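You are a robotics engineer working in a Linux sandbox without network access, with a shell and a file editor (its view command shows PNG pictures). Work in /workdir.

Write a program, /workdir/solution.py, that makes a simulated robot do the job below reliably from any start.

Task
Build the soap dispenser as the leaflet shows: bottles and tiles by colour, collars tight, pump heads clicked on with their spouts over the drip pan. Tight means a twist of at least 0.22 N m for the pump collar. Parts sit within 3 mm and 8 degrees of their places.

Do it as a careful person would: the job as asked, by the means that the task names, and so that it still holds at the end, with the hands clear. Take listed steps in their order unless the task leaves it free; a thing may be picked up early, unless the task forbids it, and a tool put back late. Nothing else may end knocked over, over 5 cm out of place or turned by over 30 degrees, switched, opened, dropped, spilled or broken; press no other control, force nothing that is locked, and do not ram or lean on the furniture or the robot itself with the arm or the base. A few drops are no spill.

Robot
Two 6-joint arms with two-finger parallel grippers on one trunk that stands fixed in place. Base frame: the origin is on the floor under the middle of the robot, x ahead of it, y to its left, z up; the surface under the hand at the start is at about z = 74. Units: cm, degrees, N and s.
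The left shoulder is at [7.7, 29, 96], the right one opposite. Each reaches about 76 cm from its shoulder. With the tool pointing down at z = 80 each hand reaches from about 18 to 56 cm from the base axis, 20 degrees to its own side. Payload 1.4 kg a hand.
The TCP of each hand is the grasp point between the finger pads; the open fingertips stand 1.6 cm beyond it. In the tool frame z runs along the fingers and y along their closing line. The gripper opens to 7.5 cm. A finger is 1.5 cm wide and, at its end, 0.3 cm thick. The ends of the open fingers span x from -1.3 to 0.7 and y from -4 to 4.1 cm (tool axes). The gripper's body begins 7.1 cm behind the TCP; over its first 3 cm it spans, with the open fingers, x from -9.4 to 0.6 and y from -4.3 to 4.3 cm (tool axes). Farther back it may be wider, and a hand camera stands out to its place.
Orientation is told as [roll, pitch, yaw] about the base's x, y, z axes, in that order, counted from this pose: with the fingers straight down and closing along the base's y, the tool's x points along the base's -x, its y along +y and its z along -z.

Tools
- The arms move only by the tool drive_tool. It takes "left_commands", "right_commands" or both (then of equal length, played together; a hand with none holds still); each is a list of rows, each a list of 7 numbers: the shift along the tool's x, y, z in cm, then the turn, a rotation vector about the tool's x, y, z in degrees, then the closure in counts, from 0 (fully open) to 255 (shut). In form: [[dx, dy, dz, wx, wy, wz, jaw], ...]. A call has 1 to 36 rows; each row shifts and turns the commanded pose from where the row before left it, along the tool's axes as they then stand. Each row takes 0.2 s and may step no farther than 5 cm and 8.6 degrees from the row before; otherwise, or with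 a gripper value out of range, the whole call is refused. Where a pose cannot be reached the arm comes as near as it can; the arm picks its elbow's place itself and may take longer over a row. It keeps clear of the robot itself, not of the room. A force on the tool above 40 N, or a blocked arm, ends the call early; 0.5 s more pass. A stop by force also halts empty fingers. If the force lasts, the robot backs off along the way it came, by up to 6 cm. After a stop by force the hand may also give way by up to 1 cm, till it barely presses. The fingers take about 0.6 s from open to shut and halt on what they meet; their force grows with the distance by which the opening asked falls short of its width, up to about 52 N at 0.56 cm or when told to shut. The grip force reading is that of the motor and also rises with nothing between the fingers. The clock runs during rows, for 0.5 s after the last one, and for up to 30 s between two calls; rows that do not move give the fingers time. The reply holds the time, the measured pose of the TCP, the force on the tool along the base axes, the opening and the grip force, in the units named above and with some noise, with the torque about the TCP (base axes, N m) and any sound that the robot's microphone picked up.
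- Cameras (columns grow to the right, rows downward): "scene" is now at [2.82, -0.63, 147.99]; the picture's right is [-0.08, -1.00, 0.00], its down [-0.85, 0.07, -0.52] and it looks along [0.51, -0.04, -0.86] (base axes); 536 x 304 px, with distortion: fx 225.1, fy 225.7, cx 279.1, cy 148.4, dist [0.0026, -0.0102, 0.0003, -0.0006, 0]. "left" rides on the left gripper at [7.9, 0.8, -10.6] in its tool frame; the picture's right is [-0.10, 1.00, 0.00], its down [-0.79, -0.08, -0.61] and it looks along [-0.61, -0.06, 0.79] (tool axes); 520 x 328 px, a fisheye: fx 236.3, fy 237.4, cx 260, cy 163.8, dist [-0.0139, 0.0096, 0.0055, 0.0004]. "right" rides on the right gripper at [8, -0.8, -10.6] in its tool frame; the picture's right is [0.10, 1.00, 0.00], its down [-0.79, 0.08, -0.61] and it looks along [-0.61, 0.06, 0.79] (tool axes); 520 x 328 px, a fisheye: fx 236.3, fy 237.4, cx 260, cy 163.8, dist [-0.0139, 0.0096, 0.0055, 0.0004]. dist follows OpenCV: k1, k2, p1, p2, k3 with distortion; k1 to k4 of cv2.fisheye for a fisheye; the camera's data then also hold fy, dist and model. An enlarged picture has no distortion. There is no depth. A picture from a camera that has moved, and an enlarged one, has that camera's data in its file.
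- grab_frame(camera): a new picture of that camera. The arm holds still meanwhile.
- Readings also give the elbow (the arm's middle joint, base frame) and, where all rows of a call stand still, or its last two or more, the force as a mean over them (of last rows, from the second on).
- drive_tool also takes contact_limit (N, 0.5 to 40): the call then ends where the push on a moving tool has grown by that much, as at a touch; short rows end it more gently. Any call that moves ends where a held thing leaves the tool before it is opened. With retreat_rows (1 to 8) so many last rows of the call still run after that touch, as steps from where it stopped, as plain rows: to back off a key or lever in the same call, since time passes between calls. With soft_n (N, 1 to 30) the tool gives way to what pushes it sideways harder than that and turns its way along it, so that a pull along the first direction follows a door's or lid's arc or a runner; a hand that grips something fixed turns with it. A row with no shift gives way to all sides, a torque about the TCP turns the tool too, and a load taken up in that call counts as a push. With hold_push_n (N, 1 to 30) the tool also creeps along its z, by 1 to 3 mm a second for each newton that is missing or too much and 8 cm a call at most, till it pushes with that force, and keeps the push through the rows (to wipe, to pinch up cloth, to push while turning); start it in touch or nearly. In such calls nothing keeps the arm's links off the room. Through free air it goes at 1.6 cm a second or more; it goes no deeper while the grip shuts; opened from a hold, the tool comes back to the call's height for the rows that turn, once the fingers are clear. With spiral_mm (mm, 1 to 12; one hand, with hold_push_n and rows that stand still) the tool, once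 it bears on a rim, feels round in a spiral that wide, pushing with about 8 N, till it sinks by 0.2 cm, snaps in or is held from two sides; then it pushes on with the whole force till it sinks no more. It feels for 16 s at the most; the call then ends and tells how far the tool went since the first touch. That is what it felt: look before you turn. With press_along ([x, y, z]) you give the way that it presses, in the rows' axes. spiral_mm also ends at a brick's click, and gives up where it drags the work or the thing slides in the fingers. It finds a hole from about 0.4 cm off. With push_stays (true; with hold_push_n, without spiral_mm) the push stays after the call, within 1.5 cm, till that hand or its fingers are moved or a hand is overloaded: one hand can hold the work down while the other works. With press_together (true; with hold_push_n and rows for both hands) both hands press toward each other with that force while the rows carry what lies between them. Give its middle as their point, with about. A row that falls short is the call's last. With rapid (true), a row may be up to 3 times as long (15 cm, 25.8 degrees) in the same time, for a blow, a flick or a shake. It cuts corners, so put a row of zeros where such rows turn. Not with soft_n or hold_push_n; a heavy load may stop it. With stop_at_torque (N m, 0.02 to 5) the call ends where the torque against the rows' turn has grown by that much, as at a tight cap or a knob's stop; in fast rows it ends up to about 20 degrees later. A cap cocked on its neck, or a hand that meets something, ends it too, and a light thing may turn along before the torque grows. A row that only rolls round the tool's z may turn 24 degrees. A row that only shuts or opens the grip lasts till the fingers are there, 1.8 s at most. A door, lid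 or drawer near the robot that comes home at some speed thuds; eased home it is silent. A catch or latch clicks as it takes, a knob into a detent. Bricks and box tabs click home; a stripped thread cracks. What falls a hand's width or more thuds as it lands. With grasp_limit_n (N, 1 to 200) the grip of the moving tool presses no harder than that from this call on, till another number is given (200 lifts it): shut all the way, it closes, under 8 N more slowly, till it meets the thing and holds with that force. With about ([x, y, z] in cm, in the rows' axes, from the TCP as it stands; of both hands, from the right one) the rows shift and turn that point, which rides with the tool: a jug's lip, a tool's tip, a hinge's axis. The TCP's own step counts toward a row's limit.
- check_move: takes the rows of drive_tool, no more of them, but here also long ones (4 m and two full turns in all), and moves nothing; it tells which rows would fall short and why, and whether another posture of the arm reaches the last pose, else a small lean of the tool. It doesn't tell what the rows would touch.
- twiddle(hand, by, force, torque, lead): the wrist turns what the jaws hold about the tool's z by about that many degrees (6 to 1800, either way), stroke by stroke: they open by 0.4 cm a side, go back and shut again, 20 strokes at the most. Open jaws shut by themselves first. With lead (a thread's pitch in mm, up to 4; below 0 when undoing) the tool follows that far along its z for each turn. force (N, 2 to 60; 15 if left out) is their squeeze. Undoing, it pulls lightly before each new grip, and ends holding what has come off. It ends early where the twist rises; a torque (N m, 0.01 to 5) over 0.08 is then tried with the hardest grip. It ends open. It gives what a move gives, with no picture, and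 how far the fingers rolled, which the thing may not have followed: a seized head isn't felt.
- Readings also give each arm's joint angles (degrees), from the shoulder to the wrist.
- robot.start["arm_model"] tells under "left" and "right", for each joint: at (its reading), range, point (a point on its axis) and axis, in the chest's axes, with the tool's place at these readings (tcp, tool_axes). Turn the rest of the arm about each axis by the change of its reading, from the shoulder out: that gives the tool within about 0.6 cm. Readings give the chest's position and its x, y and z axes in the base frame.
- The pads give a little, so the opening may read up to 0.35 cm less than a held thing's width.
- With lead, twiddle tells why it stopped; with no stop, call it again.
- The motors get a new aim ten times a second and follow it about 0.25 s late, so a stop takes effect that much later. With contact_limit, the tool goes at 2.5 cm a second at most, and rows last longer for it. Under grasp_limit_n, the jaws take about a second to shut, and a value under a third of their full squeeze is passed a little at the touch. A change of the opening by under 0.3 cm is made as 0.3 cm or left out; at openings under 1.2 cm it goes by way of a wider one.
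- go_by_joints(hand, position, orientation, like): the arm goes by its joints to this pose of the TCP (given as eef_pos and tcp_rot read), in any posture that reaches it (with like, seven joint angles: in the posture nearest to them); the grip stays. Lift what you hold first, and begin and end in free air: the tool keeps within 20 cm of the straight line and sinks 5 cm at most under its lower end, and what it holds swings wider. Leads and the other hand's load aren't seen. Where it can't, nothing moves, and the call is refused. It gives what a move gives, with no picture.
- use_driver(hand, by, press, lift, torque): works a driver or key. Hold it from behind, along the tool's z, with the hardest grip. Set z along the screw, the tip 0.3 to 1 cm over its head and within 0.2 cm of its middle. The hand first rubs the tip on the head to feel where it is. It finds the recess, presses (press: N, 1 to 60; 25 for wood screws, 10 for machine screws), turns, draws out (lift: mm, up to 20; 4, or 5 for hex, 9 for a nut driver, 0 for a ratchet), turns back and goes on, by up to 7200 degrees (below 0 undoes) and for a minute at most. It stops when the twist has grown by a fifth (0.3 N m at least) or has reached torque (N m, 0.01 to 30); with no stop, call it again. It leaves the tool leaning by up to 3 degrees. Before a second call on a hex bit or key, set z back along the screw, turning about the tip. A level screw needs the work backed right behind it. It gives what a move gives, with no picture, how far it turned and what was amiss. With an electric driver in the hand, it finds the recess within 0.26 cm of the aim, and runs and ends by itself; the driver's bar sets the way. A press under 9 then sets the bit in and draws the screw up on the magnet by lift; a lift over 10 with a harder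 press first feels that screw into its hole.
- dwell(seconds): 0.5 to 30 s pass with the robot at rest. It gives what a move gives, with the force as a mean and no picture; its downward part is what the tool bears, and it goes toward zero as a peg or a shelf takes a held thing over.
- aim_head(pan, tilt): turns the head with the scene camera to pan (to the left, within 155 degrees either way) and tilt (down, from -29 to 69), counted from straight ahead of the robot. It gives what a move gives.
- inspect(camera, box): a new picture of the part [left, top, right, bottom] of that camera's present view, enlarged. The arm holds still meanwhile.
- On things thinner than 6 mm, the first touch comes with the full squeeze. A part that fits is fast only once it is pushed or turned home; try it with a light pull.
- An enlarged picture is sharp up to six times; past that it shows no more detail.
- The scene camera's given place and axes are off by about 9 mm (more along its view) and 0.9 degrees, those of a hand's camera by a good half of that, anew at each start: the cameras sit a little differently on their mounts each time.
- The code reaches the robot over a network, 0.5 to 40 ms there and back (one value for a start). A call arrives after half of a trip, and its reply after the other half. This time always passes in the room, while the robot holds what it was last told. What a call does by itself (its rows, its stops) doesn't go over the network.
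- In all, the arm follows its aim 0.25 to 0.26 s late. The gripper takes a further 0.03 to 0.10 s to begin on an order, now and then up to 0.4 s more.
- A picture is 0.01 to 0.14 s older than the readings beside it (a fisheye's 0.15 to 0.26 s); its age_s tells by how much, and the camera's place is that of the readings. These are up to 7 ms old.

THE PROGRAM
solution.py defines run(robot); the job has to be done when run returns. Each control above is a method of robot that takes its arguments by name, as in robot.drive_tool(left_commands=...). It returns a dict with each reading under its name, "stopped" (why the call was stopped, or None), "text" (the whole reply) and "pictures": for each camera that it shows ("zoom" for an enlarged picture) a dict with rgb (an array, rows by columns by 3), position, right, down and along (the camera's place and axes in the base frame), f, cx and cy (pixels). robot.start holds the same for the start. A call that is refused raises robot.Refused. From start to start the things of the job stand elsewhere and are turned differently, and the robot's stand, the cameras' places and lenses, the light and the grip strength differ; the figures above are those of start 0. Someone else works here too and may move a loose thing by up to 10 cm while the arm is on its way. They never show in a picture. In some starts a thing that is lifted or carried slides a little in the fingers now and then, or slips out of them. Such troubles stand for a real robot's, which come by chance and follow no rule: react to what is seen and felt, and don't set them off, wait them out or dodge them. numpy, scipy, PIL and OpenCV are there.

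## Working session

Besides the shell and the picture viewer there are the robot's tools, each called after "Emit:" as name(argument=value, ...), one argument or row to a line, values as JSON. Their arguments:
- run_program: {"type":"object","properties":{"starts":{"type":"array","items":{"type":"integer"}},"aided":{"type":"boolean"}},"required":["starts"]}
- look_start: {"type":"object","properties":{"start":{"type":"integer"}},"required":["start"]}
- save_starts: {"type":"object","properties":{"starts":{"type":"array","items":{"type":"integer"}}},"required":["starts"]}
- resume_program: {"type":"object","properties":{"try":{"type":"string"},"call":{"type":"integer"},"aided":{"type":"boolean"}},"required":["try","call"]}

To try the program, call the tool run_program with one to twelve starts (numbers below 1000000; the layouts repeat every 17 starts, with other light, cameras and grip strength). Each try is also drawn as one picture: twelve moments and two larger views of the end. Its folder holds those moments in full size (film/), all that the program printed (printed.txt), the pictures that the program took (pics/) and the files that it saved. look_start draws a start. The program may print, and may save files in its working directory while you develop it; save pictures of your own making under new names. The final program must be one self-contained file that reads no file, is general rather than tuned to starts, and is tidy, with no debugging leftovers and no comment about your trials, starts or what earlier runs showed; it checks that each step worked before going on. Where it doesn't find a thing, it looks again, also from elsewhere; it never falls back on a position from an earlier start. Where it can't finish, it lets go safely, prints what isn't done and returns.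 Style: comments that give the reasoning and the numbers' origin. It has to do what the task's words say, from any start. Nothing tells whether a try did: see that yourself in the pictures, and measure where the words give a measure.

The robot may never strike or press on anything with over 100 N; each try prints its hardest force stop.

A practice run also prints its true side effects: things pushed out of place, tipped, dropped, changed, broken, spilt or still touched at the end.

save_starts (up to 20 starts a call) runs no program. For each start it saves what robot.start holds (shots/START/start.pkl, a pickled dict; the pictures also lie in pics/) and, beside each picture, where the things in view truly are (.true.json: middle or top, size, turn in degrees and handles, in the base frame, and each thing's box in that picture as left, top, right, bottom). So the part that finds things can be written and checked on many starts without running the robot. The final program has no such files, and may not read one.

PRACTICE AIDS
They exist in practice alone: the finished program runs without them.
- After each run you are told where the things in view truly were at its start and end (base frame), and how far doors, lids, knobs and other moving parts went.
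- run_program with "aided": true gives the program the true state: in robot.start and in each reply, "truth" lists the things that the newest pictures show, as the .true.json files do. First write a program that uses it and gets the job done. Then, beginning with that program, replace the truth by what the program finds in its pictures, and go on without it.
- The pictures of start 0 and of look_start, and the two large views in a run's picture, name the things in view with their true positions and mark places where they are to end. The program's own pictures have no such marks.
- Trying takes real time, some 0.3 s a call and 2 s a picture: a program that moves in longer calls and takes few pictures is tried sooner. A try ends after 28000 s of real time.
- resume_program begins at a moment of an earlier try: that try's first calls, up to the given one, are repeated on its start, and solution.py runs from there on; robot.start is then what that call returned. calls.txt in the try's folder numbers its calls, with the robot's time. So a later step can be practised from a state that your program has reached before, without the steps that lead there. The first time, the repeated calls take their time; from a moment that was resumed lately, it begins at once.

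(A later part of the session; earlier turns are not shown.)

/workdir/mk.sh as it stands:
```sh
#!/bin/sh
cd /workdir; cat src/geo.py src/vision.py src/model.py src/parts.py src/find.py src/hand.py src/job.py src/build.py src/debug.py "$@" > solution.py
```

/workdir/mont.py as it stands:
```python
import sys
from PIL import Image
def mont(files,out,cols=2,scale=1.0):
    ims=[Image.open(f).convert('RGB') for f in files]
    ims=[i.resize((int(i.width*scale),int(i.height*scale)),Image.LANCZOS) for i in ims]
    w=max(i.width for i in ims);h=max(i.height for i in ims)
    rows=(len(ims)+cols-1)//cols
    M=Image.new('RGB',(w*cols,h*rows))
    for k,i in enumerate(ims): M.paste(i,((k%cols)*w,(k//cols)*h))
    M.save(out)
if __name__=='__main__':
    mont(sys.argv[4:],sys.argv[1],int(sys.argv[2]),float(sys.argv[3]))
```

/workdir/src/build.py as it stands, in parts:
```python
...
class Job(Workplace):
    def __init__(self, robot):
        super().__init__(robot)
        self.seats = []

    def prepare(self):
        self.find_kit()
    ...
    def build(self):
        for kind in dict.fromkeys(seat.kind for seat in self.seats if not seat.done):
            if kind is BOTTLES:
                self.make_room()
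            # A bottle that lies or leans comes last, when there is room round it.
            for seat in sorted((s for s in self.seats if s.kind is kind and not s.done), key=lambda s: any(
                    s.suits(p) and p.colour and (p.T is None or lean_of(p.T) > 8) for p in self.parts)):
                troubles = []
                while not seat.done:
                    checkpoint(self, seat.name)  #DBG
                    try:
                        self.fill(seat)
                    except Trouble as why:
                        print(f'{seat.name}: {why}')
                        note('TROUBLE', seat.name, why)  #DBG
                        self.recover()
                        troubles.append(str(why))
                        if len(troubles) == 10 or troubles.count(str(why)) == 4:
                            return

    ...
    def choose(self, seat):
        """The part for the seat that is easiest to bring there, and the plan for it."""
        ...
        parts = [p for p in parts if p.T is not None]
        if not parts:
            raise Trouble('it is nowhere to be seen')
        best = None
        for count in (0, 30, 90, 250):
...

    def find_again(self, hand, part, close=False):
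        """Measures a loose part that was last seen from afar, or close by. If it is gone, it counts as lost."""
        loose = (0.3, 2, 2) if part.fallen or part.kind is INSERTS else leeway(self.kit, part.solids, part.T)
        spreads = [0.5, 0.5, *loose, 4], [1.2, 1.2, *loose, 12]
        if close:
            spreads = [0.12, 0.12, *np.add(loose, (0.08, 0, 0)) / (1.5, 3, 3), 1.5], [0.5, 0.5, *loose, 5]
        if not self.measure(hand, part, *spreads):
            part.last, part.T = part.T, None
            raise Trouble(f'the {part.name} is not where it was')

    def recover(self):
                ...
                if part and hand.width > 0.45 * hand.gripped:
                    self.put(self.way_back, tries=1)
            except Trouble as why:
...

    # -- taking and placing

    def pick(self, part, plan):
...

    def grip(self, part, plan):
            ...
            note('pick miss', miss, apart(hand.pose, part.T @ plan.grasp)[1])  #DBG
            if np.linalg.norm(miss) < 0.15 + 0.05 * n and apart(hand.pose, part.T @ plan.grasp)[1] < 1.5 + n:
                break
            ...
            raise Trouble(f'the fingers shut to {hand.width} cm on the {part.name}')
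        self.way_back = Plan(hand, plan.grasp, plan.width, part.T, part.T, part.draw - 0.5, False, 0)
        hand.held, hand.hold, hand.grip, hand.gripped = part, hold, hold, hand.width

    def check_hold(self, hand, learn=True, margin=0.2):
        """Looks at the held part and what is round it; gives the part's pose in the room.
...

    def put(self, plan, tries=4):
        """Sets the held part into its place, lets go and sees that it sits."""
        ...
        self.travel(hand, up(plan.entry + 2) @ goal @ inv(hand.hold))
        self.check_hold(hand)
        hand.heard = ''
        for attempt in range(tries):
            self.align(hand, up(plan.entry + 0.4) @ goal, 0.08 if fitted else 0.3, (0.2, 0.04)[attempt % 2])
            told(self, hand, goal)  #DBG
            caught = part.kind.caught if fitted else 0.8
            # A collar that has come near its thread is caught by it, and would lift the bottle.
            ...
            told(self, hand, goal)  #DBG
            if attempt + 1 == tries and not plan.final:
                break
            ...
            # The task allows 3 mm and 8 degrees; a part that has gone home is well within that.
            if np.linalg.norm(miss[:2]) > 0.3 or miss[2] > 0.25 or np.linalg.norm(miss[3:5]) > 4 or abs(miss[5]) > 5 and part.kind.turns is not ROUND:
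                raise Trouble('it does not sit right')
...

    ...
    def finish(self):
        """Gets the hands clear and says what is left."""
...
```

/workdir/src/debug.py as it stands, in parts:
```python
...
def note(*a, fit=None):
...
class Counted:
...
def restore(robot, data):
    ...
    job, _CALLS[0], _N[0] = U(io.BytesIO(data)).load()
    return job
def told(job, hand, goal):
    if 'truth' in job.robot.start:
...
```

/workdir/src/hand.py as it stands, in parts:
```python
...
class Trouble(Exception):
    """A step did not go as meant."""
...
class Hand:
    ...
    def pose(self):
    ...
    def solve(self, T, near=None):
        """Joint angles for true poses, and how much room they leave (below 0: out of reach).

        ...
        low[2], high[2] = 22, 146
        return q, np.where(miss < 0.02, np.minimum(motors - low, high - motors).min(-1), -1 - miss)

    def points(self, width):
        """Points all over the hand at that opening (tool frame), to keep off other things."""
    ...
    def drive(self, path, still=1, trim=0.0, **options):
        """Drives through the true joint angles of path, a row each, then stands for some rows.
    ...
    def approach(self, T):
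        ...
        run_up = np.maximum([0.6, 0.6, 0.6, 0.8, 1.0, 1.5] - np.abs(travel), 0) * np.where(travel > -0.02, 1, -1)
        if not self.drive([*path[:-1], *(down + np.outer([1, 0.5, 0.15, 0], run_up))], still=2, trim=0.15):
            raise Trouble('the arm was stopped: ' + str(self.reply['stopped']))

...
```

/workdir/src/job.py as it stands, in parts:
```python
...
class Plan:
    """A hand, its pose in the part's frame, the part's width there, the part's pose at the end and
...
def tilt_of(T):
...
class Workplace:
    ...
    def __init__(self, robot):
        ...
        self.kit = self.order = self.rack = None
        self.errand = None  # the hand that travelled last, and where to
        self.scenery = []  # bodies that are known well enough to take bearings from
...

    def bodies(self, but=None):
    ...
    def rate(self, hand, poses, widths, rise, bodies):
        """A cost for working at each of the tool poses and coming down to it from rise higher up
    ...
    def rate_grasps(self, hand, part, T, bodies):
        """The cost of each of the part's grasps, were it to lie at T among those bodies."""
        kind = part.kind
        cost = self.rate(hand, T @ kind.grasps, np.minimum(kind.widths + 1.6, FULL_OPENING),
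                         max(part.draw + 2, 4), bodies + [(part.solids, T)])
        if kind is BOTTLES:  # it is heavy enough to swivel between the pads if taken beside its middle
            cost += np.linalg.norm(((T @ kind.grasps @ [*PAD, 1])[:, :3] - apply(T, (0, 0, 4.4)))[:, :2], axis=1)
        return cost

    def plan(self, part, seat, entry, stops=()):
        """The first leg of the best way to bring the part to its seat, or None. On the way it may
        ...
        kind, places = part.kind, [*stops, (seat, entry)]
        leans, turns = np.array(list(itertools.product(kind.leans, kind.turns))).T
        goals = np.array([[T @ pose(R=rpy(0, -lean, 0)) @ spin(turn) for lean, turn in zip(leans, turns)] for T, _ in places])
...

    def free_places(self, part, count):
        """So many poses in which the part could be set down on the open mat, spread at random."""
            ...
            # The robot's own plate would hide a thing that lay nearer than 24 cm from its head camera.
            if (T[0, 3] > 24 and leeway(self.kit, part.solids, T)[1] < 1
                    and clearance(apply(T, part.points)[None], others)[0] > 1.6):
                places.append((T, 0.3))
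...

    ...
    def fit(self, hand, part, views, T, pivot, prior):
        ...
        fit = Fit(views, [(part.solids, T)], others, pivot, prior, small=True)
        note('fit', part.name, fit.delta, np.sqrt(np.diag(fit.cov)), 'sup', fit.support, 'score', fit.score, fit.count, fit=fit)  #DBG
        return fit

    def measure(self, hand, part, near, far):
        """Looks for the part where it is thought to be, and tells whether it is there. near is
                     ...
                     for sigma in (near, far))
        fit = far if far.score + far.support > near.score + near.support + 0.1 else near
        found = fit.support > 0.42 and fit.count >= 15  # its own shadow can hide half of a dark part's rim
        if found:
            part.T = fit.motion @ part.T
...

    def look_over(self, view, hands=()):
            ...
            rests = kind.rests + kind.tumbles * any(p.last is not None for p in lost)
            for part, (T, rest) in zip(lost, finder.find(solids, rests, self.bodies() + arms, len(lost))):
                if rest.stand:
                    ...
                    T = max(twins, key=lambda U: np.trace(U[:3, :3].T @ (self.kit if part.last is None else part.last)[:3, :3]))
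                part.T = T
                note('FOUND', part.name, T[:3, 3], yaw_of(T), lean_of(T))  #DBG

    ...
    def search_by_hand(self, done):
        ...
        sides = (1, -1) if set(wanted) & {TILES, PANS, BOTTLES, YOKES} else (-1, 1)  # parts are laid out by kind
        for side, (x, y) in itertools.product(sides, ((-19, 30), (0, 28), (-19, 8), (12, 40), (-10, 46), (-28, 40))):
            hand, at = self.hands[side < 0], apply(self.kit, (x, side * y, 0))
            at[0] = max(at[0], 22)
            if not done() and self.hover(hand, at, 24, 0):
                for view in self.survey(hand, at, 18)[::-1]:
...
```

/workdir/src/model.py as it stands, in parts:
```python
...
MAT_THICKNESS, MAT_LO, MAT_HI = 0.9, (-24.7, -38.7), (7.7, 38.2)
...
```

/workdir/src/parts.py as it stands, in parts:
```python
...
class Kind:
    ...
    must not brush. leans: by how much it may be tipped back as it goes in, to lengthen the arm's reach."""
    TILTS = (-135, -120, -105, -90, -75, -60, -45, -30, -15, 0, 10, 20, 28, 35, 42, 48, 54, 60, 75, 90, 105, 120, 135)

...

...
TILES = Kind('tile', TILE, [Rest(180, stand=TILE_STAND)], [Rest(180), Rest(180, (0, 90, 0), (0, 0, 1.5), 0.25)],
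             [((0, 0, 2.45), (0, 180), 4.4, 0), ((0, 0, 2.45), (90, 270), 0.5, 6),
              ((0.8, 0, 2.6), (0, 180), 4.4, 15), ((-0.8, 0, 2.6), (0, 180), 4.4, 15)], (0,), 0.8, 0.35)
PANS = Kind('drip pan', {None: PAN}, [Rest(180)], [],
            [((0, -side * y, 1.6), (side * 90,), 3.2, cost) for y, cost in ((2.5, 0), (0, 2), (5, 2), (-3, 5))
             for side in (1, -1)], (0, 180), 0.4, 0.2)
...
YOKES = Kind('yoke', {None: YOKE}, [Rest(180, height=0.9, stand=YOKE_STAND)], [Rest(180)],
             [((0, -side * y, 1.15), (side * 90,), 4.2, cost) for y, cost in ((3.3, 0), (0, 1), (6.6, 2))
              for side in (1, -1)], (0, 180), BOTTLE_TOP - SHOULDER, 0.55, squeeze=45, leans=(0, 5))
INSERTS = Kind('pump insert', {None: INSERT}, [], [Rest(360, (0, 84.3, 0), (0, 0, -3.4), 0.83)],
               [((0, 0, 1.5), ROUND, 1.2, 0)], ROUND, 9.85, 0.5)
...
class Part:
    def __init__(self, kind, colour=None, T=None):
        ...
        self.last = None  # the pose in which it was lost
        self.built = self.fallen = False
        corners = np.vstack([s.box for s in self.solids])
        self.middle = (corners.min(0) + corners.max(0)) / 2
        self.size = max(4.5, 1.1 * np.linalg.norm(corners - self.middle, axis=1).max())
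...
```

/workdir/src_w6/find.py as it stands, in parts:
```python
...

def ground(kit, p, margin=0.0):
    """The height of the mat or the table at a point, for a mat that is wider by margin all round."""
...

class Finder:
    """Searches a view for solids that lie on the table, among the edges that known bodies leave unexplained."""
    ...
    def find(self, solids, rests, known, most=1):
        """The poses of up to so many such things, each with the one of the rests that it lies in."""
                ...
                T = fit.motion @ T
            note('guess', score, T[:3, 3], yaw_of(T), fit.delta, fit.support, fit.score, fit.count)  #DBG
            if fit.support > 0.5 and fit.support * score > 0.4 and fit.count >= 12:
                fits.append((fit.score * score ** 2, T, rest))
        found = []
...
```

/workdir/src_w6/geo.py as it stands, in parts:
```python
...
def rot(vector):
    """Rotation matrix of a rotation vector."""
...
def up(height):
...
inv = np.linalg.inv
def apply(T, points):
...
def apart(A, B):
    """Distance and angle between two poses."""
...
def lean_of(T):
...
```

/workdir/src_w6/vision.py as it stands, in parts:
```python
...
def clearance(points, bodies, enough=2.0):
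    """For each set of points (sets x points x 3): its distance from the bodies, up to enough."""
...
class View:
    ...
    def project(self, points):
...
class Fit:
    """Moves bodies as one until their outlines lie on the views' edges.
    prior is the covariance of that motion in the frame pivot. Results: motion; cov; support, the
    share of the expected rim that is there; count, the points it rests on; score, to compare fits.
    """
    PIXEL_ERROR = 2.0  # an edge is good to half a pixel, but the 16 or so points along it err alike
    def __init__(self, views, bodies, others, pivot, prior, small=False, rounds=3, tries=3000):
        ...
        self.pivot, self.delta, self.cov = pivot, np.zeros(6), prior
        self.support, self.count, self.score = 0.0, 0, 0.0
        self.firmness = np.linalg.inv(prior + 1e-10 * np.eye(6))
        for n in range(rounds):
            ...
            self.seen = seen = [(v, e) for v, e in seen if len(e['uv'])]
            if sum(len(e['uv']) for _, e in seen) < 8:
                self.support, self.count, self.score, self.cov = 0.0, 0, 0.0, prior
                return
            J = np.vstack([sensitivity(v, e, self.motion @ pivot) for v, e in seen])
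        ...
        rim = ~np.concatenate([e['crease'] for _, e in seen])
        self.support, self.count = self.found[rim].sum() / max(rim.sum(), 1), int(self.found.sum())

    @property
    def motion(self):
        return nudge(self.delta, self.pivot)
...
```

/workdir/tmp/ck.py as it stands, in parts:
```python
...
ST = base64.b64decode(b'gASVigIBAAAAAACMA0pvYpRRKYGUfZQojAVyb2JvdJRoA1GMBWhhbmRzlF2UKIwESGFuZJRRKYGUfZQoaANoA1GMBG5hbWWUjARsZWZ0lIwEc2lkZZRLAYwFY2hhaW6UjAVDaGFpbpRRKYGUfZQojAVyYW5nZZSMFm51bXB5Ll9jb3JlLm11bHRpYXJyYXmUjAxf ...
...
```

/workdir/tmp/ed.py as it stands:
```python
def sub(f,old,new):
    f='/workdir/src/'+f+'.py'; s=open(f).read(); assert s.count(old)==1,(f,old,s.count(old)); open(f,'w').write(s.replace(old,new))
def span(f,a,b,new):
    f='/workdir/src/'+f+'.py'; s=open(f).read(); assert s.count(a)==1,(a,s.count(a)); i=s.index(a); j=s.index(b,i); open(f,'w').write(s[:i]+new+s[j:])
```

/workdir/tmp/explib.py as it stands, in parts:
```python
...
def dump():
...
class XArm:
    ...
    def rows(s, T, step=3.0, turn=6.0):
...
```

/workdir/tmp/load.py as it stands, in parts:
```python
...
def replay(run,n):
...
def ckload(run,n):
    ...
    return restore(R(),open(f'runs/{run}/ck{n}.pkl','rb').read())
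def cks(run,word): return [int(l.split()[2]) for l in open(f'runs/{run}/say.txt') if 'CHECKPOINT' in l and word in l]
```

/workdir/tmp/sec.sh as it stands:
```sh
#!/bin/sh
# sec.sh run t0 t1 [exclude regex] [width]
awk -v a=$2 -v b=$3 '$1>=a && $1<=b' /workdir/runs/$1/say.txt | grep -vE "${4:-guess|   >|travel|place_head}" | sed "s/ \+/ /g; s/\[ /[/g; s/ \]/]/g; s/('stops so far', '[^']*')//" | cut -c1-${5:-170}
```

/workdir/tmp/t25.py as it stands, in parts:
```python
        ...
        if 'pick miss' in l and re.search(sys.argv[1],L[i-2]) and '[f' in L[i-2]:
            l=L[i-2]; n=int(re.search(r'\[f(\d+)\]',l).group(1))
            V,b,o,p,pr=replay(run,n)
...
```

View /workdir/tmp/m.jpg

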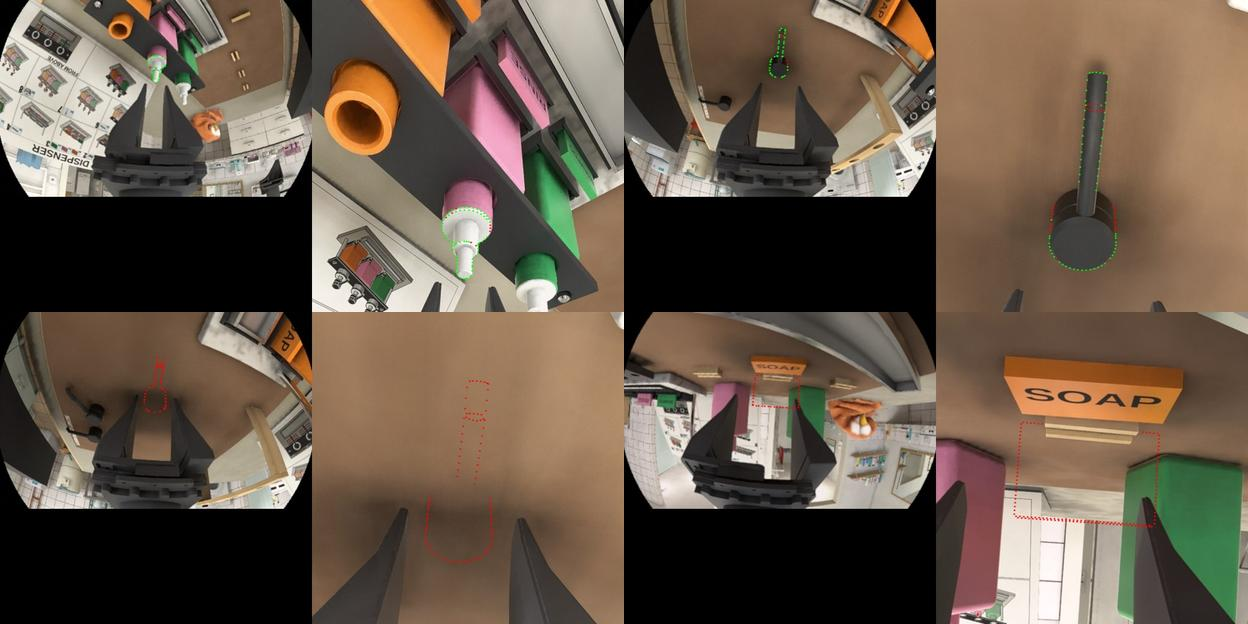

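```bash
cd /workdir && cat > tmp/t28.py <<'EOF'
import re,glob,sys
import numpy as np
np.set_printoptions(precision=2,suppress=True)
for run in sorted(glob.glob('runs/%s*'%sys.argv[1])):
    L=open(f'{run}/say.txt').read().split('\n'); last=None; prev=None; P=[]; F=[]; na=[]; n=0; fin=[]; m=None
    for l in L:
        if '   >' in l:
            a=re.findall(r'\[([^\]]*)\]',l); last=np.array([float(x) for x in a[1].split()])
        elif ' align ' in l:
            m=np.array([float(x) for x in re.findall(r'\[([^\]]*)\]',l)[0].split()])
            if prev is not None: P.append((prev,last))
            else: F.append(last)
            prev=last; n+=1
        elif ' felt ' in l: prev=None; na.append(n); n=0; fin.append(np.hypot(*m[:2]))
    P=np.array(P); a,b=P[:,0,:2].ravel(),P[:,1,:2].ravel()
    print(run[5:],len(P),'slope %.2f'%(a@b/(a@a)),'rms first %.2f prev %.2f next %.2f'%(np.array(F)[:,:2].std(),a.std(),b.std()),'aligns %.1f'%np.mean(na),'final miss mean %.2f max %.2f'%(np.mean(fin),max(fin)))
EOF
python3 tmp/t28.py 024
cat > tmp/t29.py <<'EOF'
exec(open('tmp/load.py').read())
job=ckload('024_start25',172); part=[p for p in job.parts if p.name=='orange tile'][0]; seat=job.seats[2]
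print(part.T)
for h in job.hands:
    c=job.rate_grasps(h,part,part.T,job.bodies(part)); k=np.nonzero(np.isfinite(c))[0]
    print(h.name,[(round(tilt_of(part.T@TILES.grasps[i])),round(c[i],1)) for i in k])
for count in (30,90):
    t=time.time(); plan=job.plan(part,seat.T,0.8,job.free_places(part,count)); print(count,time.time()-t,plan and (plan.cost,plan.goal[:3,3],lean_of(plan.goal)))
EOF
python3 tmp/t29.py 2>&1 | sed 's/np.float64//g' | cut -c1-400
```

```text
024_start17 25 slope 0.64 rms first 0.08 prev 0.09 next 0.08 aligns 2.3 final miss mean 0.08 max 0.21
024_start18 18 slope 0.32 rms first 0.05 prev 0.06 next 0.06 aligns 1.9 final miss mean 0.06 max 0.16
024_start24 32 slope 0.45 rms first 0.11 prev 0.11 next 0.08 aligns 2.7 final miss mean 0.07 max 0.19
024_start25 4 slope 0.49 rms first 0.09 prev 0.08 next 0.05 aligns 2.3 final miss mean 0.07 max 0.10
024_start27 17 slope 0.85 rms first 0.06 prev 0.08 next 0.08 aligns 1.9 final miss mean 0.08 max 0.31
024_start28 9 slope 0.14 rms first 0.06 prev 0.07 next 0.06 aligns 2.5 final miss mean 0.15 max 0.64
024_start29 17 slope 0.42 rms first 0.05 prev 0.05 next 0.05 aligns 1.9 final miss mean 0.07 max 0.11
024_start33 22 slope 0.54 rms first 0.08 prev 0.08 next 0.07 aligns 2.0 final miss mean 0.09 max 0.16
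[[ 0.   -0.07 -1.   42.46]
 [ 0.    1.   -0.07 15.77]
 [ 1.   -0.    0.   74.98]
 [ 0.    0.    0.    1.  ]]
left []
right []
30 4.993806600570679 None
90 14.30133843421936 None
```

```bash
cd /workdir && cat > tmp/p.py <<'EOF'
exec(open('/workdir/tmp/ed.py').read())
sub('vision','''    share of the expected rim that is there; count, the points it rests on; score, to compare fits.
''','''    share of the expected rim that is there; weakest, that share among the edges that fix the worst
    fixed sideways shift (a long thing's ends); count, the points it rests on; score, to compare fits.
''')
sub('vision','''        self.support, self.count, self.score = 0.0, 0, 0.0
        self.firmness''','''        self.support = self.weakest = self.count = self.score = 0
        self.firmness''')
sub('vision','''                self.support, self.count, self.score, self.cov = 0.0, 0, 0.0, prior
''','''                self.score, self.cov = 0, prior
''')
sub('vision','''int(self.found.sum())
''','''int(self.found.sum())
        expected, there = (rows.T @ rows + np.eye(2) for rows in (J[rim, :2], J[rim & self.found, :2]))
        self.weakest = np.linalg.eigvals(np.linalg.solve(expected, there)).real.min()
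''')
EOF
python3 tmp/p.py; cat > tmp/t30.py <<'EOF'
exec(open('tmp/load.py').read())
import re
out=[]
for run in sys.argv[1:]:
    L=[l for l in open(f'runs/{run}/say.txt') if ' fit ' in l and '[f' in l]
    for l in L:
        n=int(re.findall(r'\[f(\d+)\]',l)[0]); name=' '.join(l.split('[')[0].split()[2:])
        try: a=replay(run,n)
        except Exception as e: continue
        f=Fit(*a,small=True); held=abs(a[3][2,2]-1)>1e-6
        out.append((run,n,name.split()[-1],held,f.support,f.weakest,f.score))
pickle.dump(out,open(f'tmp/w_{sys.argv[1]}.pkl','wb'))
EOF
(timeout 560 python3 tmp/t30.py 024_start28 024_start17 024_start27 & timeout 560 python3 tmp/t30.py 024_start33 024_start24 024_start25; wait)
python3 - <<'EOF'
import pickle,glob,numpy as np
R=[r for f in glob.glob('/workdir/tmp/w_*.pkl') for r in pickle.load(open(f,'rb'))]
for name in sorted({r[2] for r in R}):
  for held in (0,1):
    w=np.array([r[5] for r in R if r[2]==name and r[3]==held and r[4]>0.42 and not (r[0][-2:]=='28' and name=='pan')]); print(name,held,len(w),np.percentile(w,[0,3,10,50]).round(2))
print([(r[1],round(r[4],2),round(float(r[5]),2)) for r in R if r[0][-2:]=='28' and r[2]=='pan'][:22])
EOF
```

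```text
bottle 0 82 [0.4  0.56 0.77 0.92]
bottle 1 98 [0.31 0.38 0.5  0.8 ]
collar 0 116 [0.49 0.54 0.67 0.82]
collar 1 80 [0.7  0.74 0.77 0.85]
head 0 112 [0.11 0.15 0.25 0.7 ]
head 1 110 [0.28 0.54 0.66 0.83]
insert 0 87 [0.45 0.58 0.65 0.84]
insert 1 82 [0.   0.01 0.42 0.71]
pan 0 28 [0.75 0.75 0.96 0.99]
pan 1 30 [0.61 0.66 0.75 0.89]
tile 0 137 [0.06 0.31 0.46 0.8 ]
tile 1 111 [0.06 0.27 0.57 0.92]
yoke 0 26 [0.23 0.29 0.32 0.47]
yoke 1 28 [0.32 0.32 0.33 0.7 ]
[(79, np.float64(0.57), 0.03), (80, np.float64(0.65), 0.6), (82, np.float64(0.54), 0.03), (83, np.float64(0.55), 0.03), (86, np.float64(0.43), 0.09), (87, np.float64(0.46), 0.07), (89, np.float64(0.45), 0.07), (90, np.float64(0.45), 0.07), (92, np.float64(0.55), 0.16), (93, np.float64(0.58), 0.17), (95, np.float64(0.63), 0.17), (96, np.float64(0.66), 0.67), (98, np.float64(0.67), 0.36), (99, np.float64(0.76), 0.8), (101, np.float64(0.61), 0.4), (102, np.float64(0.8), 0.87), (104, np.float64(0.49), 0.07), (105, np.float64(0.72), 0.76), (107, np.float64(0.64), 0.15), (108, np.float64(0.81), 0.87), (110, np.float64(0.79), 0.18), (111, np.float64(0.84), 0.2)]
```

```bash
cd /workdir && cat > tmp/p.py <<'EOF'
exec(open('/workdir/tmp/ed.py').read())
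span('find','def ground(','class Finder','''def on_mat(kit, points, margin=0.0):
    """Whether points are over the mat, were it wider by margin all round."""
    xy = (points[..., :2] - kit[:2, 3]) @ kit[:2, :2]
    return np.maximum(MAT_LO - xy, xy - MAT_HI).max(-1) <= margin


def ground(kit, p, margin=0.0):
    """The height of the mat or the table at a point."""
    return kit[2, 3] - (0 if on_mat(kit, p, margin) else MAT_THICKNESS)


def leeway(kit, solids, T):
    """How far a thing at T may be from lying flat (cm and degrees). It can lean where it
    reaches onto the mat, but has its weight beside it."""
    corners = apply(T, np.vstack([s.box for s in solids]))
    feet = corners[corners[:, 2] < corners[:, 2].min() + 2.5]
    leans = on_mat(kit, feet, 0.4).any() and not on_mat(kit, apply(T, solids[0].middle), -0.8)
    return (0.4, 8, 8) if leans else (0.05, 0.3, 0.3)


''')
sub('hand','''        return q, np.where(miss < 0.02, np.minimum(motors - low, high - motors).min(-1), -1 - miss)''',
'''        return q, np.where(miss < 0.02, np.minimum(motors - low, high - motors).min(-1).clip(-1), -1 - miss)''')
sub('hand','''        if not self.drive([*path[:-1], *(down + np.outer([1, 0.5, 0.15, 0], run_up))], still=2, trim=0.15):''',
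'''        trim = 0.45 if apart(self.pose, T)[0] < 1 else 0.15  # at the same place, half of a miss would come again
        if not self.drive([*path[:-1], *(down + np.outer([1, 0.5, 0.15, 0], run_up))], still=2, trim=trim):''')
sub('build','< 0.15 + 0.05 * n and','< 0.15 + 0.1 * n and')
sub('parts','-60, -45, -30,','-60, -50, -40, -30,')
sub('parts','''             [((0, 0, 2.45), (0, 180), 4.4, 0), ((0, 0, 2.45), (90, 270), 0.5, 6),
              ((0.8, 0, 2.6), (0, 180), 4.4, 15), ((-0.8, 0, 2.6), (0, 180), 4.4, 15)], (0,), 0.8, 0.35)''',
'''             [((0, 0, 2.45), (0, 180), 4.4, 0), ((0, 0, 2.45), (90, 270), 0.5, 6),
              *(((x, 0, 2.4), (0, 180), 4.4, 15 + 10 * abs(x)) for x in (-0.9, -0.7, 0.7, 0.9))], (0,), 0.8, 0.35)''')
sub('parts','''        self.built = self.fallen = False
''','''        self.built = self.fallen = False
        self.turns = kind.turns
''')
sub('job','itertools.product(kind.leans, kind.turns)','itertools.product(kind.leans, part.turns)')
sub('job','''        kind = part.kind
        cost = self.rate(hand, T @ kind.grasps,''','''        kind = part.kind
        sunk = ground(self.kit, T[:3, 3]) - apply(T, part.points)[:, 2].min()
        if abs(sunk) < 0.35:  # an error of sight, which the hand shares
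            T = up(sunk) @ T
        cost = self.rate(hand, T @ kind.grasps,''')
sub('job','''            if (T[0, 3] > 24 and leeway(self.kit, part.solids, T)[1] < 1
                    and clearance(apply(T, part.points)[None], others)[0] > 1.6):''','''            points = apply(T, part.points)
            if T[0, 3] > 24 and on_mat(self.kit, points, -0.4).all() and clearance(points[None], others)[0] > 1.6:''')
span('job','''            for part, (T, rest) in zip(lost, finder.find(''','''                part.T = T
                note('FOUND''','''            found = [(T, rest) for T, rest in finder.find(solids, rests, self.bodies() + arms, len(lost) + len(self.ghosts))
                     if all(apart(T, ghost)[0] > 1.5 for ghost in self.ghosts)]
            for part, (T, rest) in zip(lost, found):
                if rest.stand:
                    self.clutter.append((rest.stand, T))
                if kind is TILES and part.last is not None:
                    T, part.turns = right_way_up(view, T), (0, 180)  # both its faces bear the name
''')
sub('find','''class Finder:''','''def right_way_up(view, T):
    """A tile's outline does not tell its top from its foot, but its dark name is in the upper half."""
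    def brightness(U):
        face = 0.25 * np.sign(apply(inv(U), view.T[:3, 3])[0])
        name = [(face, y, z) for y in np.linspace(-1.4, 1.4, 30) for z in np.linspace(1.6, 2.2, 5)]
        u, v = view.project(apply(U, name)).round().astype(int).clip(0, view.size - 1).T
        return view.image[v, u].mean()

    return min((T, T @ pose((0, 0, 2.97), rot([180, 0, 0]))), key=brightness)


class Finder:''')
sub('job','''        self.errand = None  #''','''        self.ghosts = []  # where a lost part seemed to lie, but did not
        self.errand = None  #''')
span('job','''        for side, (x, y) in itertools.product(sides''','''            at[0] = max''','''        places = [p.last[:3, 3] for p in self.parts if p.T is None and p.last is not None]
        places += [apply(self.kit, (x, side * y, 0)) for side in sides
                   for x, y in ((-19, 30), (0, 28), (-19, 8), (12, 40), (-10, 46), (-28, 40))]
        for x, y, _ in places:
            hand, at = self.hands[int(y < self.kit[1, 3])], np.array([max(x, 22), y, self.kit[2, 3]])
''')
sub('job','''            at[0] = max(at[0], 22)
''','')
sub('build','''        if not parts:
            raise''','''        if not parts:
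            self.ghosts.clear()
            raise''')
sub('build','''        loose = (0.3, 2, 2) if part.fallen or part.kind is INSERTS else leeway(self.kit, part.solids, part.T)
''','''        loose = leeway(self.kit, part.solids, part.T)
        if part.fallen or part.kind is INSERTS or 2 < lean_of(part.T) % 90 < 88:
            loose = max(loose, (0.3, 3, 3) if part.fallen else (0.3, 2, 2))
''')
sub('build','''        if not self.measure(hand, part, *spreads):
''','''        if not self.measure(hand, part, *spreads):
            if part.last is not None:
                self.ghosts.append(part.T)
''')
sub('build','''                    self.put(self.way_back, tries=1)''','''                    self.set_down(hand)''')
sub('build','''        self.way_back = Plan(hand, plan.grasp, plan.width, part.T, part.T, part.draw - 0.5, False, 0)
''','''        self.origin = part.T, part.draw - 0.5
        self.ghosts.clear()
''')
sub('build','''        self.seats = []
''','''        self.seats = []
        self.origin = None  # where the held part came from, and how far it goes down into that place
''')
sub('build','''    # -- taking and placing
''','''    def set_down(self, hand):
        """Sets the held part on the open mat, as it now sits in the fingers, or else back where it was."""
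        part, grasp = hand.held, inv(hand.hold)
        places = [self.origin, *self.free_places(part, 40)]
        poses = np.array([T for T, _ in places]) @ grasp
        cost = self.rate(hand, poses, hand.gripped + 0.9, 2.3, self.bodies(part))
        cost += np.linalg.norm((poses - hand.pose)[:, :3, 3], axis=1) / 20
        cost[0] = min(cost[0], 100) + 8
        T, entry = places[cost.argmin()]
        self.put(Plan(hand, grasp, hand.gripped + 0.1, T, T, entry, False, 0))

    # -- taking and placing
''')
sub('build','''        self.check_hold(hand)
        hand.heard = \'\'
        for attempt in range(tries):''','''        self.check_hold(hand)
        if apart(inv(hand.hold), plan.grasp)[1] > 6 and np.isinf(self.rate(
                hand, np.array([goal @ inv(hand.hold)]), hand.width, 0, self.bodies(part))[0]) and plan.final:
            raise Trouble('it has turned too far between the fingers')
        hand.heard = \'\'
        for attempt in range(4):''')
sub('build','def put(self, plan, tries=4)','def put(self, plan)')
sub('build','if attempt + 1 == tries and not plan.final','if attempt == 3 and not plan.final')
sub('build','miss[2] > 0.25 or','miss[2] > max(0.25, part.kind.caught) or')
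sub('build','len(troubles) == 10 or troubles.count(str(why)) == 4','len(troubles) == 12 or troubles.count(str(why)) == 5')
EOF
python3 tmp/p.py; sed -i 's/^print(part.T)/for p in job.parts: p.turns=(0,180)/' tmp/t29.py; python3 tmp/t29.py 2>&1 | sed 's/np.float64//g' | cut -c1-400
```

```text
left [(15, (7.2)), (30, (4.7)), (40, (6.6))]
right [(30, (11.0)), (40, (13.8)), (50, (13.6))]
30 7.4306960105896 ((55.24117832486712), array([ 31.82, -38.78,  74.9 ]), 0.0)
90 19.905507564544678 ((49.06783158603479), array([ 32.93, -39.37,  74.9 ]), 0.0)
```

```bash
cd /workdir && python3 - <<'EOF'
exec(open('/workdir/tmp/ed.py').read())
sub('job','''        found = fit.support > 0.42 and fit.count >= 15  # its own shadow can hide half of a dark part's rim
''','''        # Its own shadow can hide half of a dark part's rim. A long part's sides also fit where it is not.
        found = fit.support > 0.42 and fit.count >= 15 and (fit.weakest > 0.15 or part.kind not in (PANS, YOKES))
''')
sub('job','''        fit = far if far.score + far.support > near.score + near.support + 0.1 else near
''','''        fit = far if far.score + far.support + far.weakest / 2 > near.score + near.support + near.weakest / 2 + 0.15 else near
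''')
EOF
cat > tmp/t31.py <<'EOF'
exec(open('tmp/load.py').read())
for n in (53,98):
    a=replay('024_start25',n); f=Fit(*a,small=True); T=f.motion@a[1][0][1]; view=a[0][1]
    face=0.25*np.sign(apply(inv(T),view.T[:3,3])[0]); o=[]
    for z in np.arange(0.1,3,0.2):
        u,v=view.project(apply(T,[(face,y,z) for y in np.linspace(-1.4,1.4,60)])).round().astype(int).T; o.append(int(view.image[v,u].mean()))
    print(o, np.allclose(right_way_up(view,T),T))
EOF
python3 tmp/t31.py
```

```text
[144, 146, 138, 115, 124, 123, 124, 100, 92, 85, 102, 81, 134, 135, 138] True
[131, 145, 146, 147, 148, 149, 149, 136, 112, 103, 124, 98, 159, 160, 161] True
```

```bash
cd /workdir && cat > ck.sh <<'EOF'
#!/bin/sh
# ck.sh run n [seats] : writes tmp/ck.py with the checkpoint embedded
python3 -c "
import base64;print('import base64\nST = base64.b64decode(%r)' % base64.b64encode(open('/workdir/runs/$1/ck$2.pkl','rb').read()))
print('''def run(robot):
    robot = Counted(robot)
    job = restore(robot, ST)
    job.seats = job.seats[:${3:-99}]
    try:
        job.build()
    except Trouble as why:
        print(why)
    job.finish()''')" > /workdir/tmp/ck.py
/workdir/mk.sh /workdir/tmp/ck.py $4
EOF
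python3 - <<'EOF'
exec(open('/workdir/tmp/ed.py').read())
sub('debug','''    return job
''','''    for k, v in dict(ghosts=[], origin=None).items(): job.__dict__.setdefault(k, v)
    for p in job.parts: p.__dict__.setdefault('turns', (0, 180) if p.kind is TILES and p.last is not None else p.kind.turns)
    return job
''')
EOF
./ck.sh 024_start25 172 4
```

```text
(no output)
```

Emit:
resume_program(
  try="024_start25",
  call=172,
  aided=true,
)

```text
start 25: the program ran to its end; ended at 482 s after 70 calls; force stops 0; side effects: none; picture: runs/025_start25/film.png
truly, at the start (base frame, cm): green refill bottle middle [49.4, 20.4, 80.2], turned -103.0 degrees; green name tile middle [42.5, 7.4, 76.4], turned -90.0 degrees; pump insert middle [55.5, -30.5, 82.1], turned -90.0 degrees; pink refill bottle middle [50.5, 8.5, 80.2], turned 116.0 degrees; pink name tile middle [42.5, 23.0, 76.4], turned -90.0 degrees; pump insert middle [55.5, -36.0, 82.1], turned -90.0 degrees; orange refill bottle middle [64.0, 26.3, 79.7], turned 129.0 degrees; orange name tile middle [42.5, 15.2, 76.4], turned -90.0 degrees; pump insert middle [55.5, -41.5, 82.1], turned -90.0 degrees; black yoke middle [38.0, -10.0, 76.2], turned -90.0 degrees; steel drip pan middle [33.3, 19.7, 75.6], turned 66.0 degrees; pump collar middle [46.3, -26.8, 75.9], turned 125.0 degrees; pump head middle [30.3, -26.7, 75.8], turned -9.0 degrees; pump collar middle [44.9, -34.9, 75.9], turned 77.0 degrees; pump head middle [35.9, -36.0, 75.8], turned -90.0 degrees; pump collar middle [39.6, -48.1, 75.9], turned -98.0 degrees
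truly, at the end (base frame, cm): green refill bottle middle [49.4, 20.4, 80.2], turned -103.0 degrees; green name tile middle [48.7, -3.5, 78.0], turned -89.0 degrees; pump insert middle [55.5, -30.5, 82.1], turned -90.0 degrees; pink refill bottle middle [50.5, 8.5, 80.2], turned 116.0 degrees; pink name tile middle [48.7, -10.0, 78.0], turned -90.0 degrees; pump insert middle [55.5, -36.0, 82.1], turned -90.0 degrees; orange refill bottle middle [64.0, 26.3, 79.7], turned 129.0 degrees; orange name tile middle [40.0, 15.1, 75.1], turned -85.0 degrees; pump insert middle [55.5, -41.5, 82.1], turned -90.0 degrees; black yoke middle [38.0, -10.0, 76.2], turned -90.0 degrees; steel drip pan middle [33.3, 19.7, 75.6], turned 66.0 degrees; pump collar middle [46.3, -26.8, 75.9], turned 125.0 degrees; pump head middle [30.3, -26.7, 75.8], turned -9.0 degrees; pump collar middle [44.9, -34.9, 75.9], turned 77.0 degrees; pump head middle [35.9, -36.0, 75.8], turned -90.0 degrees; pump collar middle [39.6, -48.1, 75.9], turned -98.0 degrees
orange tile: the orange tile is not where it was
orange tile: the orange tile is not where it was
orange tile: no hand can take it there
orange tile: the orange tile is not where it was
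orange tile: the orange tile is not where it was
orange tile: the orange tile is not where it was
Not done: orange tile, drip pan
```

```bash
cd /workdir && tmp/sec.sh 025_start25 0 340 'guess|place_head|locate|travel' 150 | sed 's/\] \[[0-9. ]*\] sup/] sup/' | grep -v "> . [23] " | head -18; cd runs/025_start25; python3 ../../mont.py ../../tmp/m.jpg 2 0.6 $(grep " fit " say.txt | grep -o "f[0-9][0-9][0-9]" | sed -n '2p;4p;6p;8p' | sed 's/$/.jpg/')
```

```text
0 CHECKPOINT 172 orange tile cpu 1.02 
0 ===== orange tile right final False tilts 49.86 40.0 cost 55.24 [31.82 -38.78 74.9] 
269 > l 15 [27. 46.89 101.01] lag [0.11 -0.06 -0.04] [0.02 0.16 0.13] F [1.93 1.27 0.8] M [0.03 0.01 0.02] w 5.2 0.1 
275 > r 30 [39.42 15.6 81.79] lag [-0.11 0.02 0.31] [-0.14 0.06 0.21] F [1.2 1.8 1.1] M [-0.08 0.04 0.02] w 6.03 0.1 
276 fit orange tile [0.17 0.33 0.01 -0.03 0.02 -0.33] sup 0.5 score 0.65 78 [f100]
276 fit orange tile [0.17 0.33 0.01 -0.03 0.02 -0.32] sup 0.5 score 0.65 78 [f101]
276 pick miss [-0.07 -0.55 4.] 0.46 
279 > r 7 [39.69 16.08 76.48] lag [0.05 0.11 0.1] [0.44 -0.38 -0.22] F [-0.74 -0.02 1.67] M [-0.01 0. -0.04] w 6.03 0.0 
279 fit orange tile [0. -0. -0. -0. 0. 0.] sup 0.0 score -0.0 0 [f103]
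279 fit orange tile [0. 0. 0. -0. 0. -0.] sup 0.0 score -0.0 0 [f104]
279 TROUBLE orange tile the orange tile is not where it was 
283 > r 6 [39.63 16.04 80.32] lag [0.04 -0.06 -0.15] [-0.06 -0.03 -0.32] F [0.21 0.34 -2.74] M [0.02 -0.01 0.] w 7.03 0.1 
283 CHECKPOINT 183 orange tile cpu 7.42 
290 > r 30 [27.1 -46.9 101.97] lag [0.09 0.04 -0.17] [0.07 0.14 -0.14] F [4.5 -3.5 3.3] M [-0.01 0.08 -0.06] w 7.03 0.1 
291 FOUND orange tile [23.54 -30.75 76.97] -169.48 179.97 
324 > r 11 [25.36 -30.75 85.58] lag [0.06 -0. 0.08] [0.12 -0.13 0.11] F [1.7 -0.49 0.39] M [0.01 0.04 0.02] w 7.03 0.1 
324 fit orange tile [0.72 -0. 0. 0. 0.01 0.35] sup 0.39 score 0.14 47 [f108]
324 fit orange tile [0.72 -0. 0. -0. -0. 0.35] sup 0.39 score 0.15 47 [f109]
```

View /workdir/tmp/m.jpg

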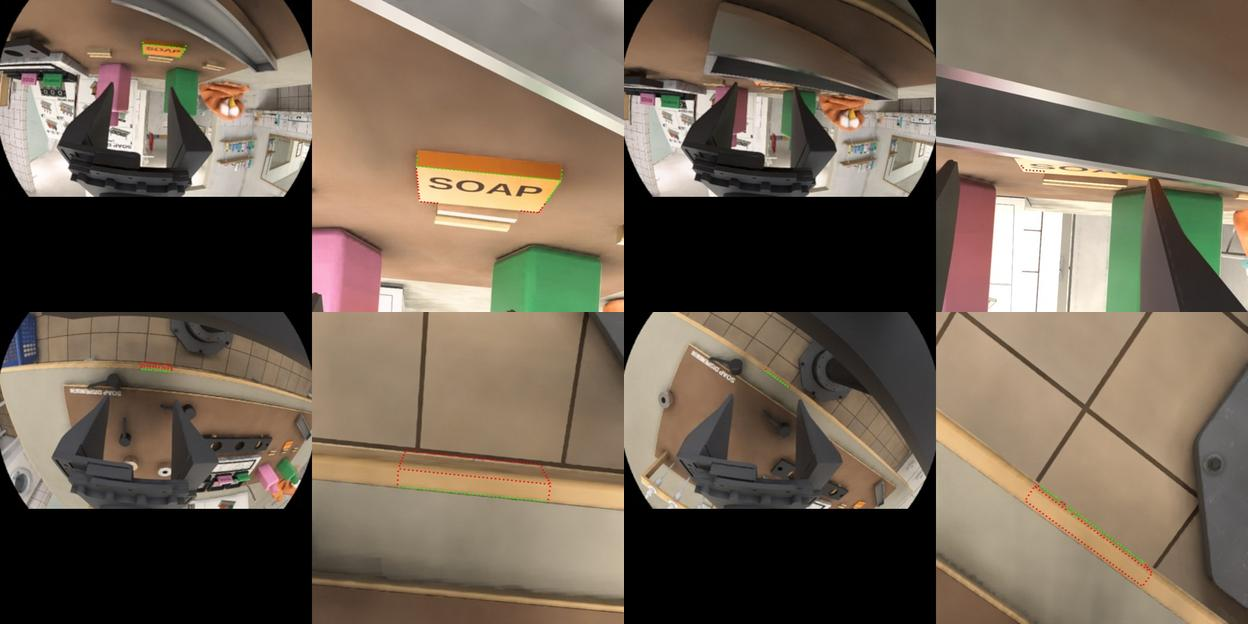

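```bash
cd /workdir && python3 - <<'EOF'
exec(open('/workdir/tmp/ed.py').read())
sub('vision','''            if sum(len(e['uv']) for _, e in seen) < 8:
''','''            self.shown = sum(len(e['uv']) for _, e in seen)
            if self.shown < 8:
''')
sub('vision','''count, the points it rests on; score, to compare fits.
''','''shown, the points that should be in view;
    count, those that were found; score, to compare fits.
''')
sub('job','''        # Its own shadow can''','''        if near.shown < 25:  # it is hidden from here, so nothing speaks against its place
            return True
        # Its own shadow can''')
sub('find','''fit.delta, fit.support, fit.score, fit.count)  #DBG''','''fit.support, fit.weakest, fit.score, fit.count)  #DBG''')
sub('find','''fit.support * score > 0.4 and fit.count >= 12:
                fits.append((fit.score * score ** 2, T, rest))''','''fit.support * score > 0.4 and fit.weakest > 0.2 and fit.count >= 12:
                fits.append((fit.score * score ** 2 * min(1, 0.4 + fit.weakest), T, rest))''')
sub('job',"""'sup', fit.support, 'score'""","""'sup', fit.support, fit.weakest, 'score'""")
EOF
cat tmp/t22.py | head -40; ls runs | grep -E "01[56]" | tr '\n' ' '
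```

```text
__name__='x'; exec(open('tmp/t21.py').read())
LOG=[]
def note(*a,**k):
    if a[0]=='guess': LOG.append(a[1:])
I=np.eye(4)
for s in map(int,sys.argv[2:]):
    d=data(s); v=panorama(Rep(d)); kit,order=find_kit(v); tr=truth_of(d); Y=[t for t in tr if 'yoke' in t['name']][0]['centre']
    C=pose((Y[0]+14.5,Y[1],74.9))@inv(kit)
    known=kit_bodies(kit,order)+[(PLATE,I)]; t0=time.time(); F=Finder(v,kit)
    jobs=[('leaflet',LEAFLET,[Rest(60)],1),('rack',RACK,[Rest(180)],1)]+[(c+' refill',BOTTLE[c],BOTTLES.rests,1) for c in COLOURS]+[('yoke',YOKE,YOKES.rests,1),('pan',PAN,PANS.rests,1)]+[(c+' name',TILE[c],TILES.rests,1) for c in COLOURS]+[('head',HEAD,HEADS.rests,3),('collar',COLLAR,COLLARS.rests,3)]
    im=v.rgb.copy()
    for name,solids,rests,n in jobs:
        LOG.clear(); t=time.time(); R=[T for T,_ in F.find(solids,rests,known,n)]; out=[]
        for T in R:
            p=apply(C@T,(0,0,5.3) if 'refill' in name else (-2.1,0,0) if name=='head' else (0,0,0)); c=[np.array(x['centre']) for x in tr if name in x['name']] or [np.array([Y[0]+17.5,Y[1]-26,0])]
            e=min((p-x for x in c),key=np.linalg.norm); out.append((e[:2].round(1).tolist(),round(lean_of(T))))
            for u in outline(v,[(solids,T)],known,True)['uv']: cv2.circle(im,tuple(np.rint(u).astype(int)),1,(0,255,255),-1)
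        known+=[(solids,T) for T in R]
        bad=len(R)!=n or sum(np.abs(e).max()>0.75 for e,_ in out)>(name in('head','leaflet')) or sys.argv[1] in('all',name)
        if bad: print(name,'' if len(R)==n else 'MISSING',out,round(time.time()-t,1),' '.join(f'{g[0]:.2f}/{g[4]:.2f}/{g[5]:.2f}' for g in LOG[:5]))
    print('=====',s,round(time.time()-t0))
    cv2.imwrite(f'tmp/pano{s}.jpg',im[...,::-1])
015_start0 015_start1 015_start2 015_start3 015_start4 015_start5 015_start6 015_start7 015_start8 016_start10 016_start11 016_start12 016_start13 016_start14 
```

```bash
cd /workdir && sed -i "s|{g\[0\]:.2f}/{g\[4\]:.2f}/{g\[5\]:.2f}|{g[0]:.2f}/{g[3]:.2f}/{g[4]:.2f}|" tmp/t22.py; (timeout 570 python3 tmp/t22.py x 0 1 2 3 4 5 6 > tmp/o1.txt 2>&1 & timeout 570 python3 tmp/t22.py x 7 8 10 11 12 13 14 > tmp/o2.txt 2>&1; wait); cat tmp/o1.txt tmp/o2.txt | cut -c1-200 | tr '\n' '|' ; ./ck.sh 024_start25 172 4
```

```text
(no output)
```

Emit:
resume_program(
  try="024_start25",
  call=172,
  aided=true,
)

```text
start 25: the program ran to its end; ended at 423 s after 104 calls; force stops 0; side effects: none; picture: runs/026_start25/film.png
truly, at the start (base frame, cm): green refill bottle middle [49.4, 20.4, 80.2], turned -103.0 degrees; green name tile middle [42.5, 7.4, 76.4], turned -90.0 degrees; pump insert middle [55.5, -30.5, 82.1], turned -90.0 degrees; pink refill bottle middle [50.5, 8.5, 80.2], turned 116.0 degrees; pink name tile middle [42.5, 23.0, 76.4], turned -90.0 degrees; pump insert middle [55.5, -36.0, 82.1], turned -90.0 degrees; orange refill bottle middle [64.0, 26.3, 79.7], turned 129.0 degrees; orange name tile middle [42.5, 15.2, 76.4], turned -90.0 degrees; pump insert middle [55.5, -41.5, 82.1], turned -90.0 degrees; black yoke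 middle [38.0, -10.0, 76.2], turned -90.0 degrees; steel drip pan middle [33.3, 19.7, 75.6], turned 66.0 degrees; pump collar middle [46.3, -26.8, 75.9], turned 125.0 degrees; pump head middle [30.3, -26.7, 75.8], turned -9.0 degrees; pump collar middle [44.9, -34.9, 75.9], turned 77.0 degrees; pump head middle [35.9, -36.0, 75.8], turned -90.0 degrees; pump collar middle [39.6, -48.1, 75.9], turned -98.0 degrees
truly, at the end (base frame, cm): green refill bottle middle [49.4, 20.4, 80.2], turned -103.0 degrees; green name tile middle [48.7, -3.5, 78.0], turned -89.0 degrees; pump insert middle [55.5, -30.5, 82.1], turned -90.0 degrees; pink refill bottle middle [50.5, 8.5, 80.2], turned 116.0 degrees; pink name tile middle [48.7, -10.0, 78.0], turned -90.0 degrees; pump insert middle [55.5, -36.0, 82.1], turned -90.0 degrees; orange refill bottle middle [64.0, 26.2, 79.7], turned 129.0 degrees; orange name tile middle [36.5, 11.6, 75.1], turned -44.0 degrees; pump insert middle [55.5, -41.5, 82.1], turned -90.0 degrees; black yoke middle [38.0, -10.0, 76.2], turned -90.0 degrees; steel drip pan middle [33.3, 19.7, 75.6], turned 66.0 degrees; pump collar middle [46.3, -26.8, 75.9], turned 125.0 degrees; pump head middle [30.3, -26.7, 75.8], turned -9.0 degrees; pump collar middle [44.9, -34.9, 75.9], turned 77.0 degrees; pump head middle [35.9, -36.0, 75.8], turned -90.0 degrees; pump collar middle [39.6, -48.1, 75.9], turned -98.0 degrees
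orange tile: the fingers shut to 0.0 cm on the orange tile
orange tile: the fingers shut to 0.0 cm on the orange tile
orange tile: the fingers shut to 0.0 cm on the orange tile
orange tile: the fingers shut to 0.0 cm on the orange tile
orange tile: the fingers shut to 0.0 cm on the orange tile
Not done: orange tile, drip pan
```

```bash
cd /workdir && tmp/sec.sh 026_start25 275 284 'guess|place_head|locate|travel|fit' 150; (time timeout 300 python3 -u tmp/t22.py x 0) 2>&1 | tail -8 | cut -c1-200; cat tmp/t21.py | head -20 | cut -c1-160
```

```text
276 > r 30 [39.43 15.65 81.8] lag [-0.14 0.1 0.29] [-0.01 0.08 0.46] F [0.2 -0.2 2.2] M [-0.08 0.06 0.04] w 6.03 0.1 
277 > r 3 [39.43 15.6 80.47] lag [-0.1 0.01 0.1] [-0.09 0.07 0.38] F [-1.26 -1.85 2.1] M [-0.02 0.02 0.02] w 6.03 0.0 
277 pick miss [-0.14 -0.5 3.99] 0.44 
279 > r 7 [39.73 15.99 76.52] lag [0.02 0.03 0.13] [0.25 -0.26 -0.13] F [-0.87 -0.92 1.89] M [-0.02 0.02 0.] w 6.03 0.2 
279 pick miss [-0.01 0.19 0.29] 0.6 
281 > r 6 [39.95 16.01 76.56] lag [0.23 0.13 0.22] [0.59 -0.36 -0.3] F [-2.72 -3.75 3.28] M [0.03 0.03 -0.04] w 6.03 0.1 
281 pick miss [0.21 0.14 0.25] 0.79 
283 > r 6 [39.85 16.11 76.59] lag [0.11 0.21 0.22] [0.69 -0.43 0.01] F [-2.04 -2.76 3.9] M [-0.01 0.02 0.02] w 6.03 0.1 
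283 pick miss [0.11 0.23 0.26] 0.84 
===== 0 102

real	1m43.263s
user	1m42.895s
sys	0m0.655s
exec(open('tmp/load.py').read())
import time
class Rep:
    def __init__(s,d): s.d=d; s.k=0
    def grab_frame(s,camera): return s.d['whole']
    def inspect(s,camera,box):
        i,j=divmod(s.k,2); s.k+=1; return s.d['head'][j*3+i]
def truth_of(d):
    tr={}
    for r in d['head']+[d['whole']]+[h[3] for h in d['hand']]:
        for t in r['truth']: tr[(t['name'],round(t['centre'][0]),round(t['centre'][1]))]=t
    return list(tr.values())
def data(s): return pickle.load(open(glob.glob(f'runs/01[56]_start{s}/data.pkl')[0],'rb'))
if __name__=='__main__':
  for s in map(int,sys.argv[1:]):
    d=data(s); t=time.time(); v=panorama(Rep(d)); T0=v.T
    r=find_kit(v); Y=[t for t in truth_of(d) if 'yoke' in t['name']][0]['centre']
    print(s, r and (r[0][:3,3]-(Y[0]+14.5,Y[1],74.9), yaw_of(r[0]), r[1]), untwist(inv(T0)@v.T), round(time.time()-t,1), len(truth_of(d)))
    cv2.imwrite(f'tmp/pano{s}.jpg',v.rgb[...,::-1])
```

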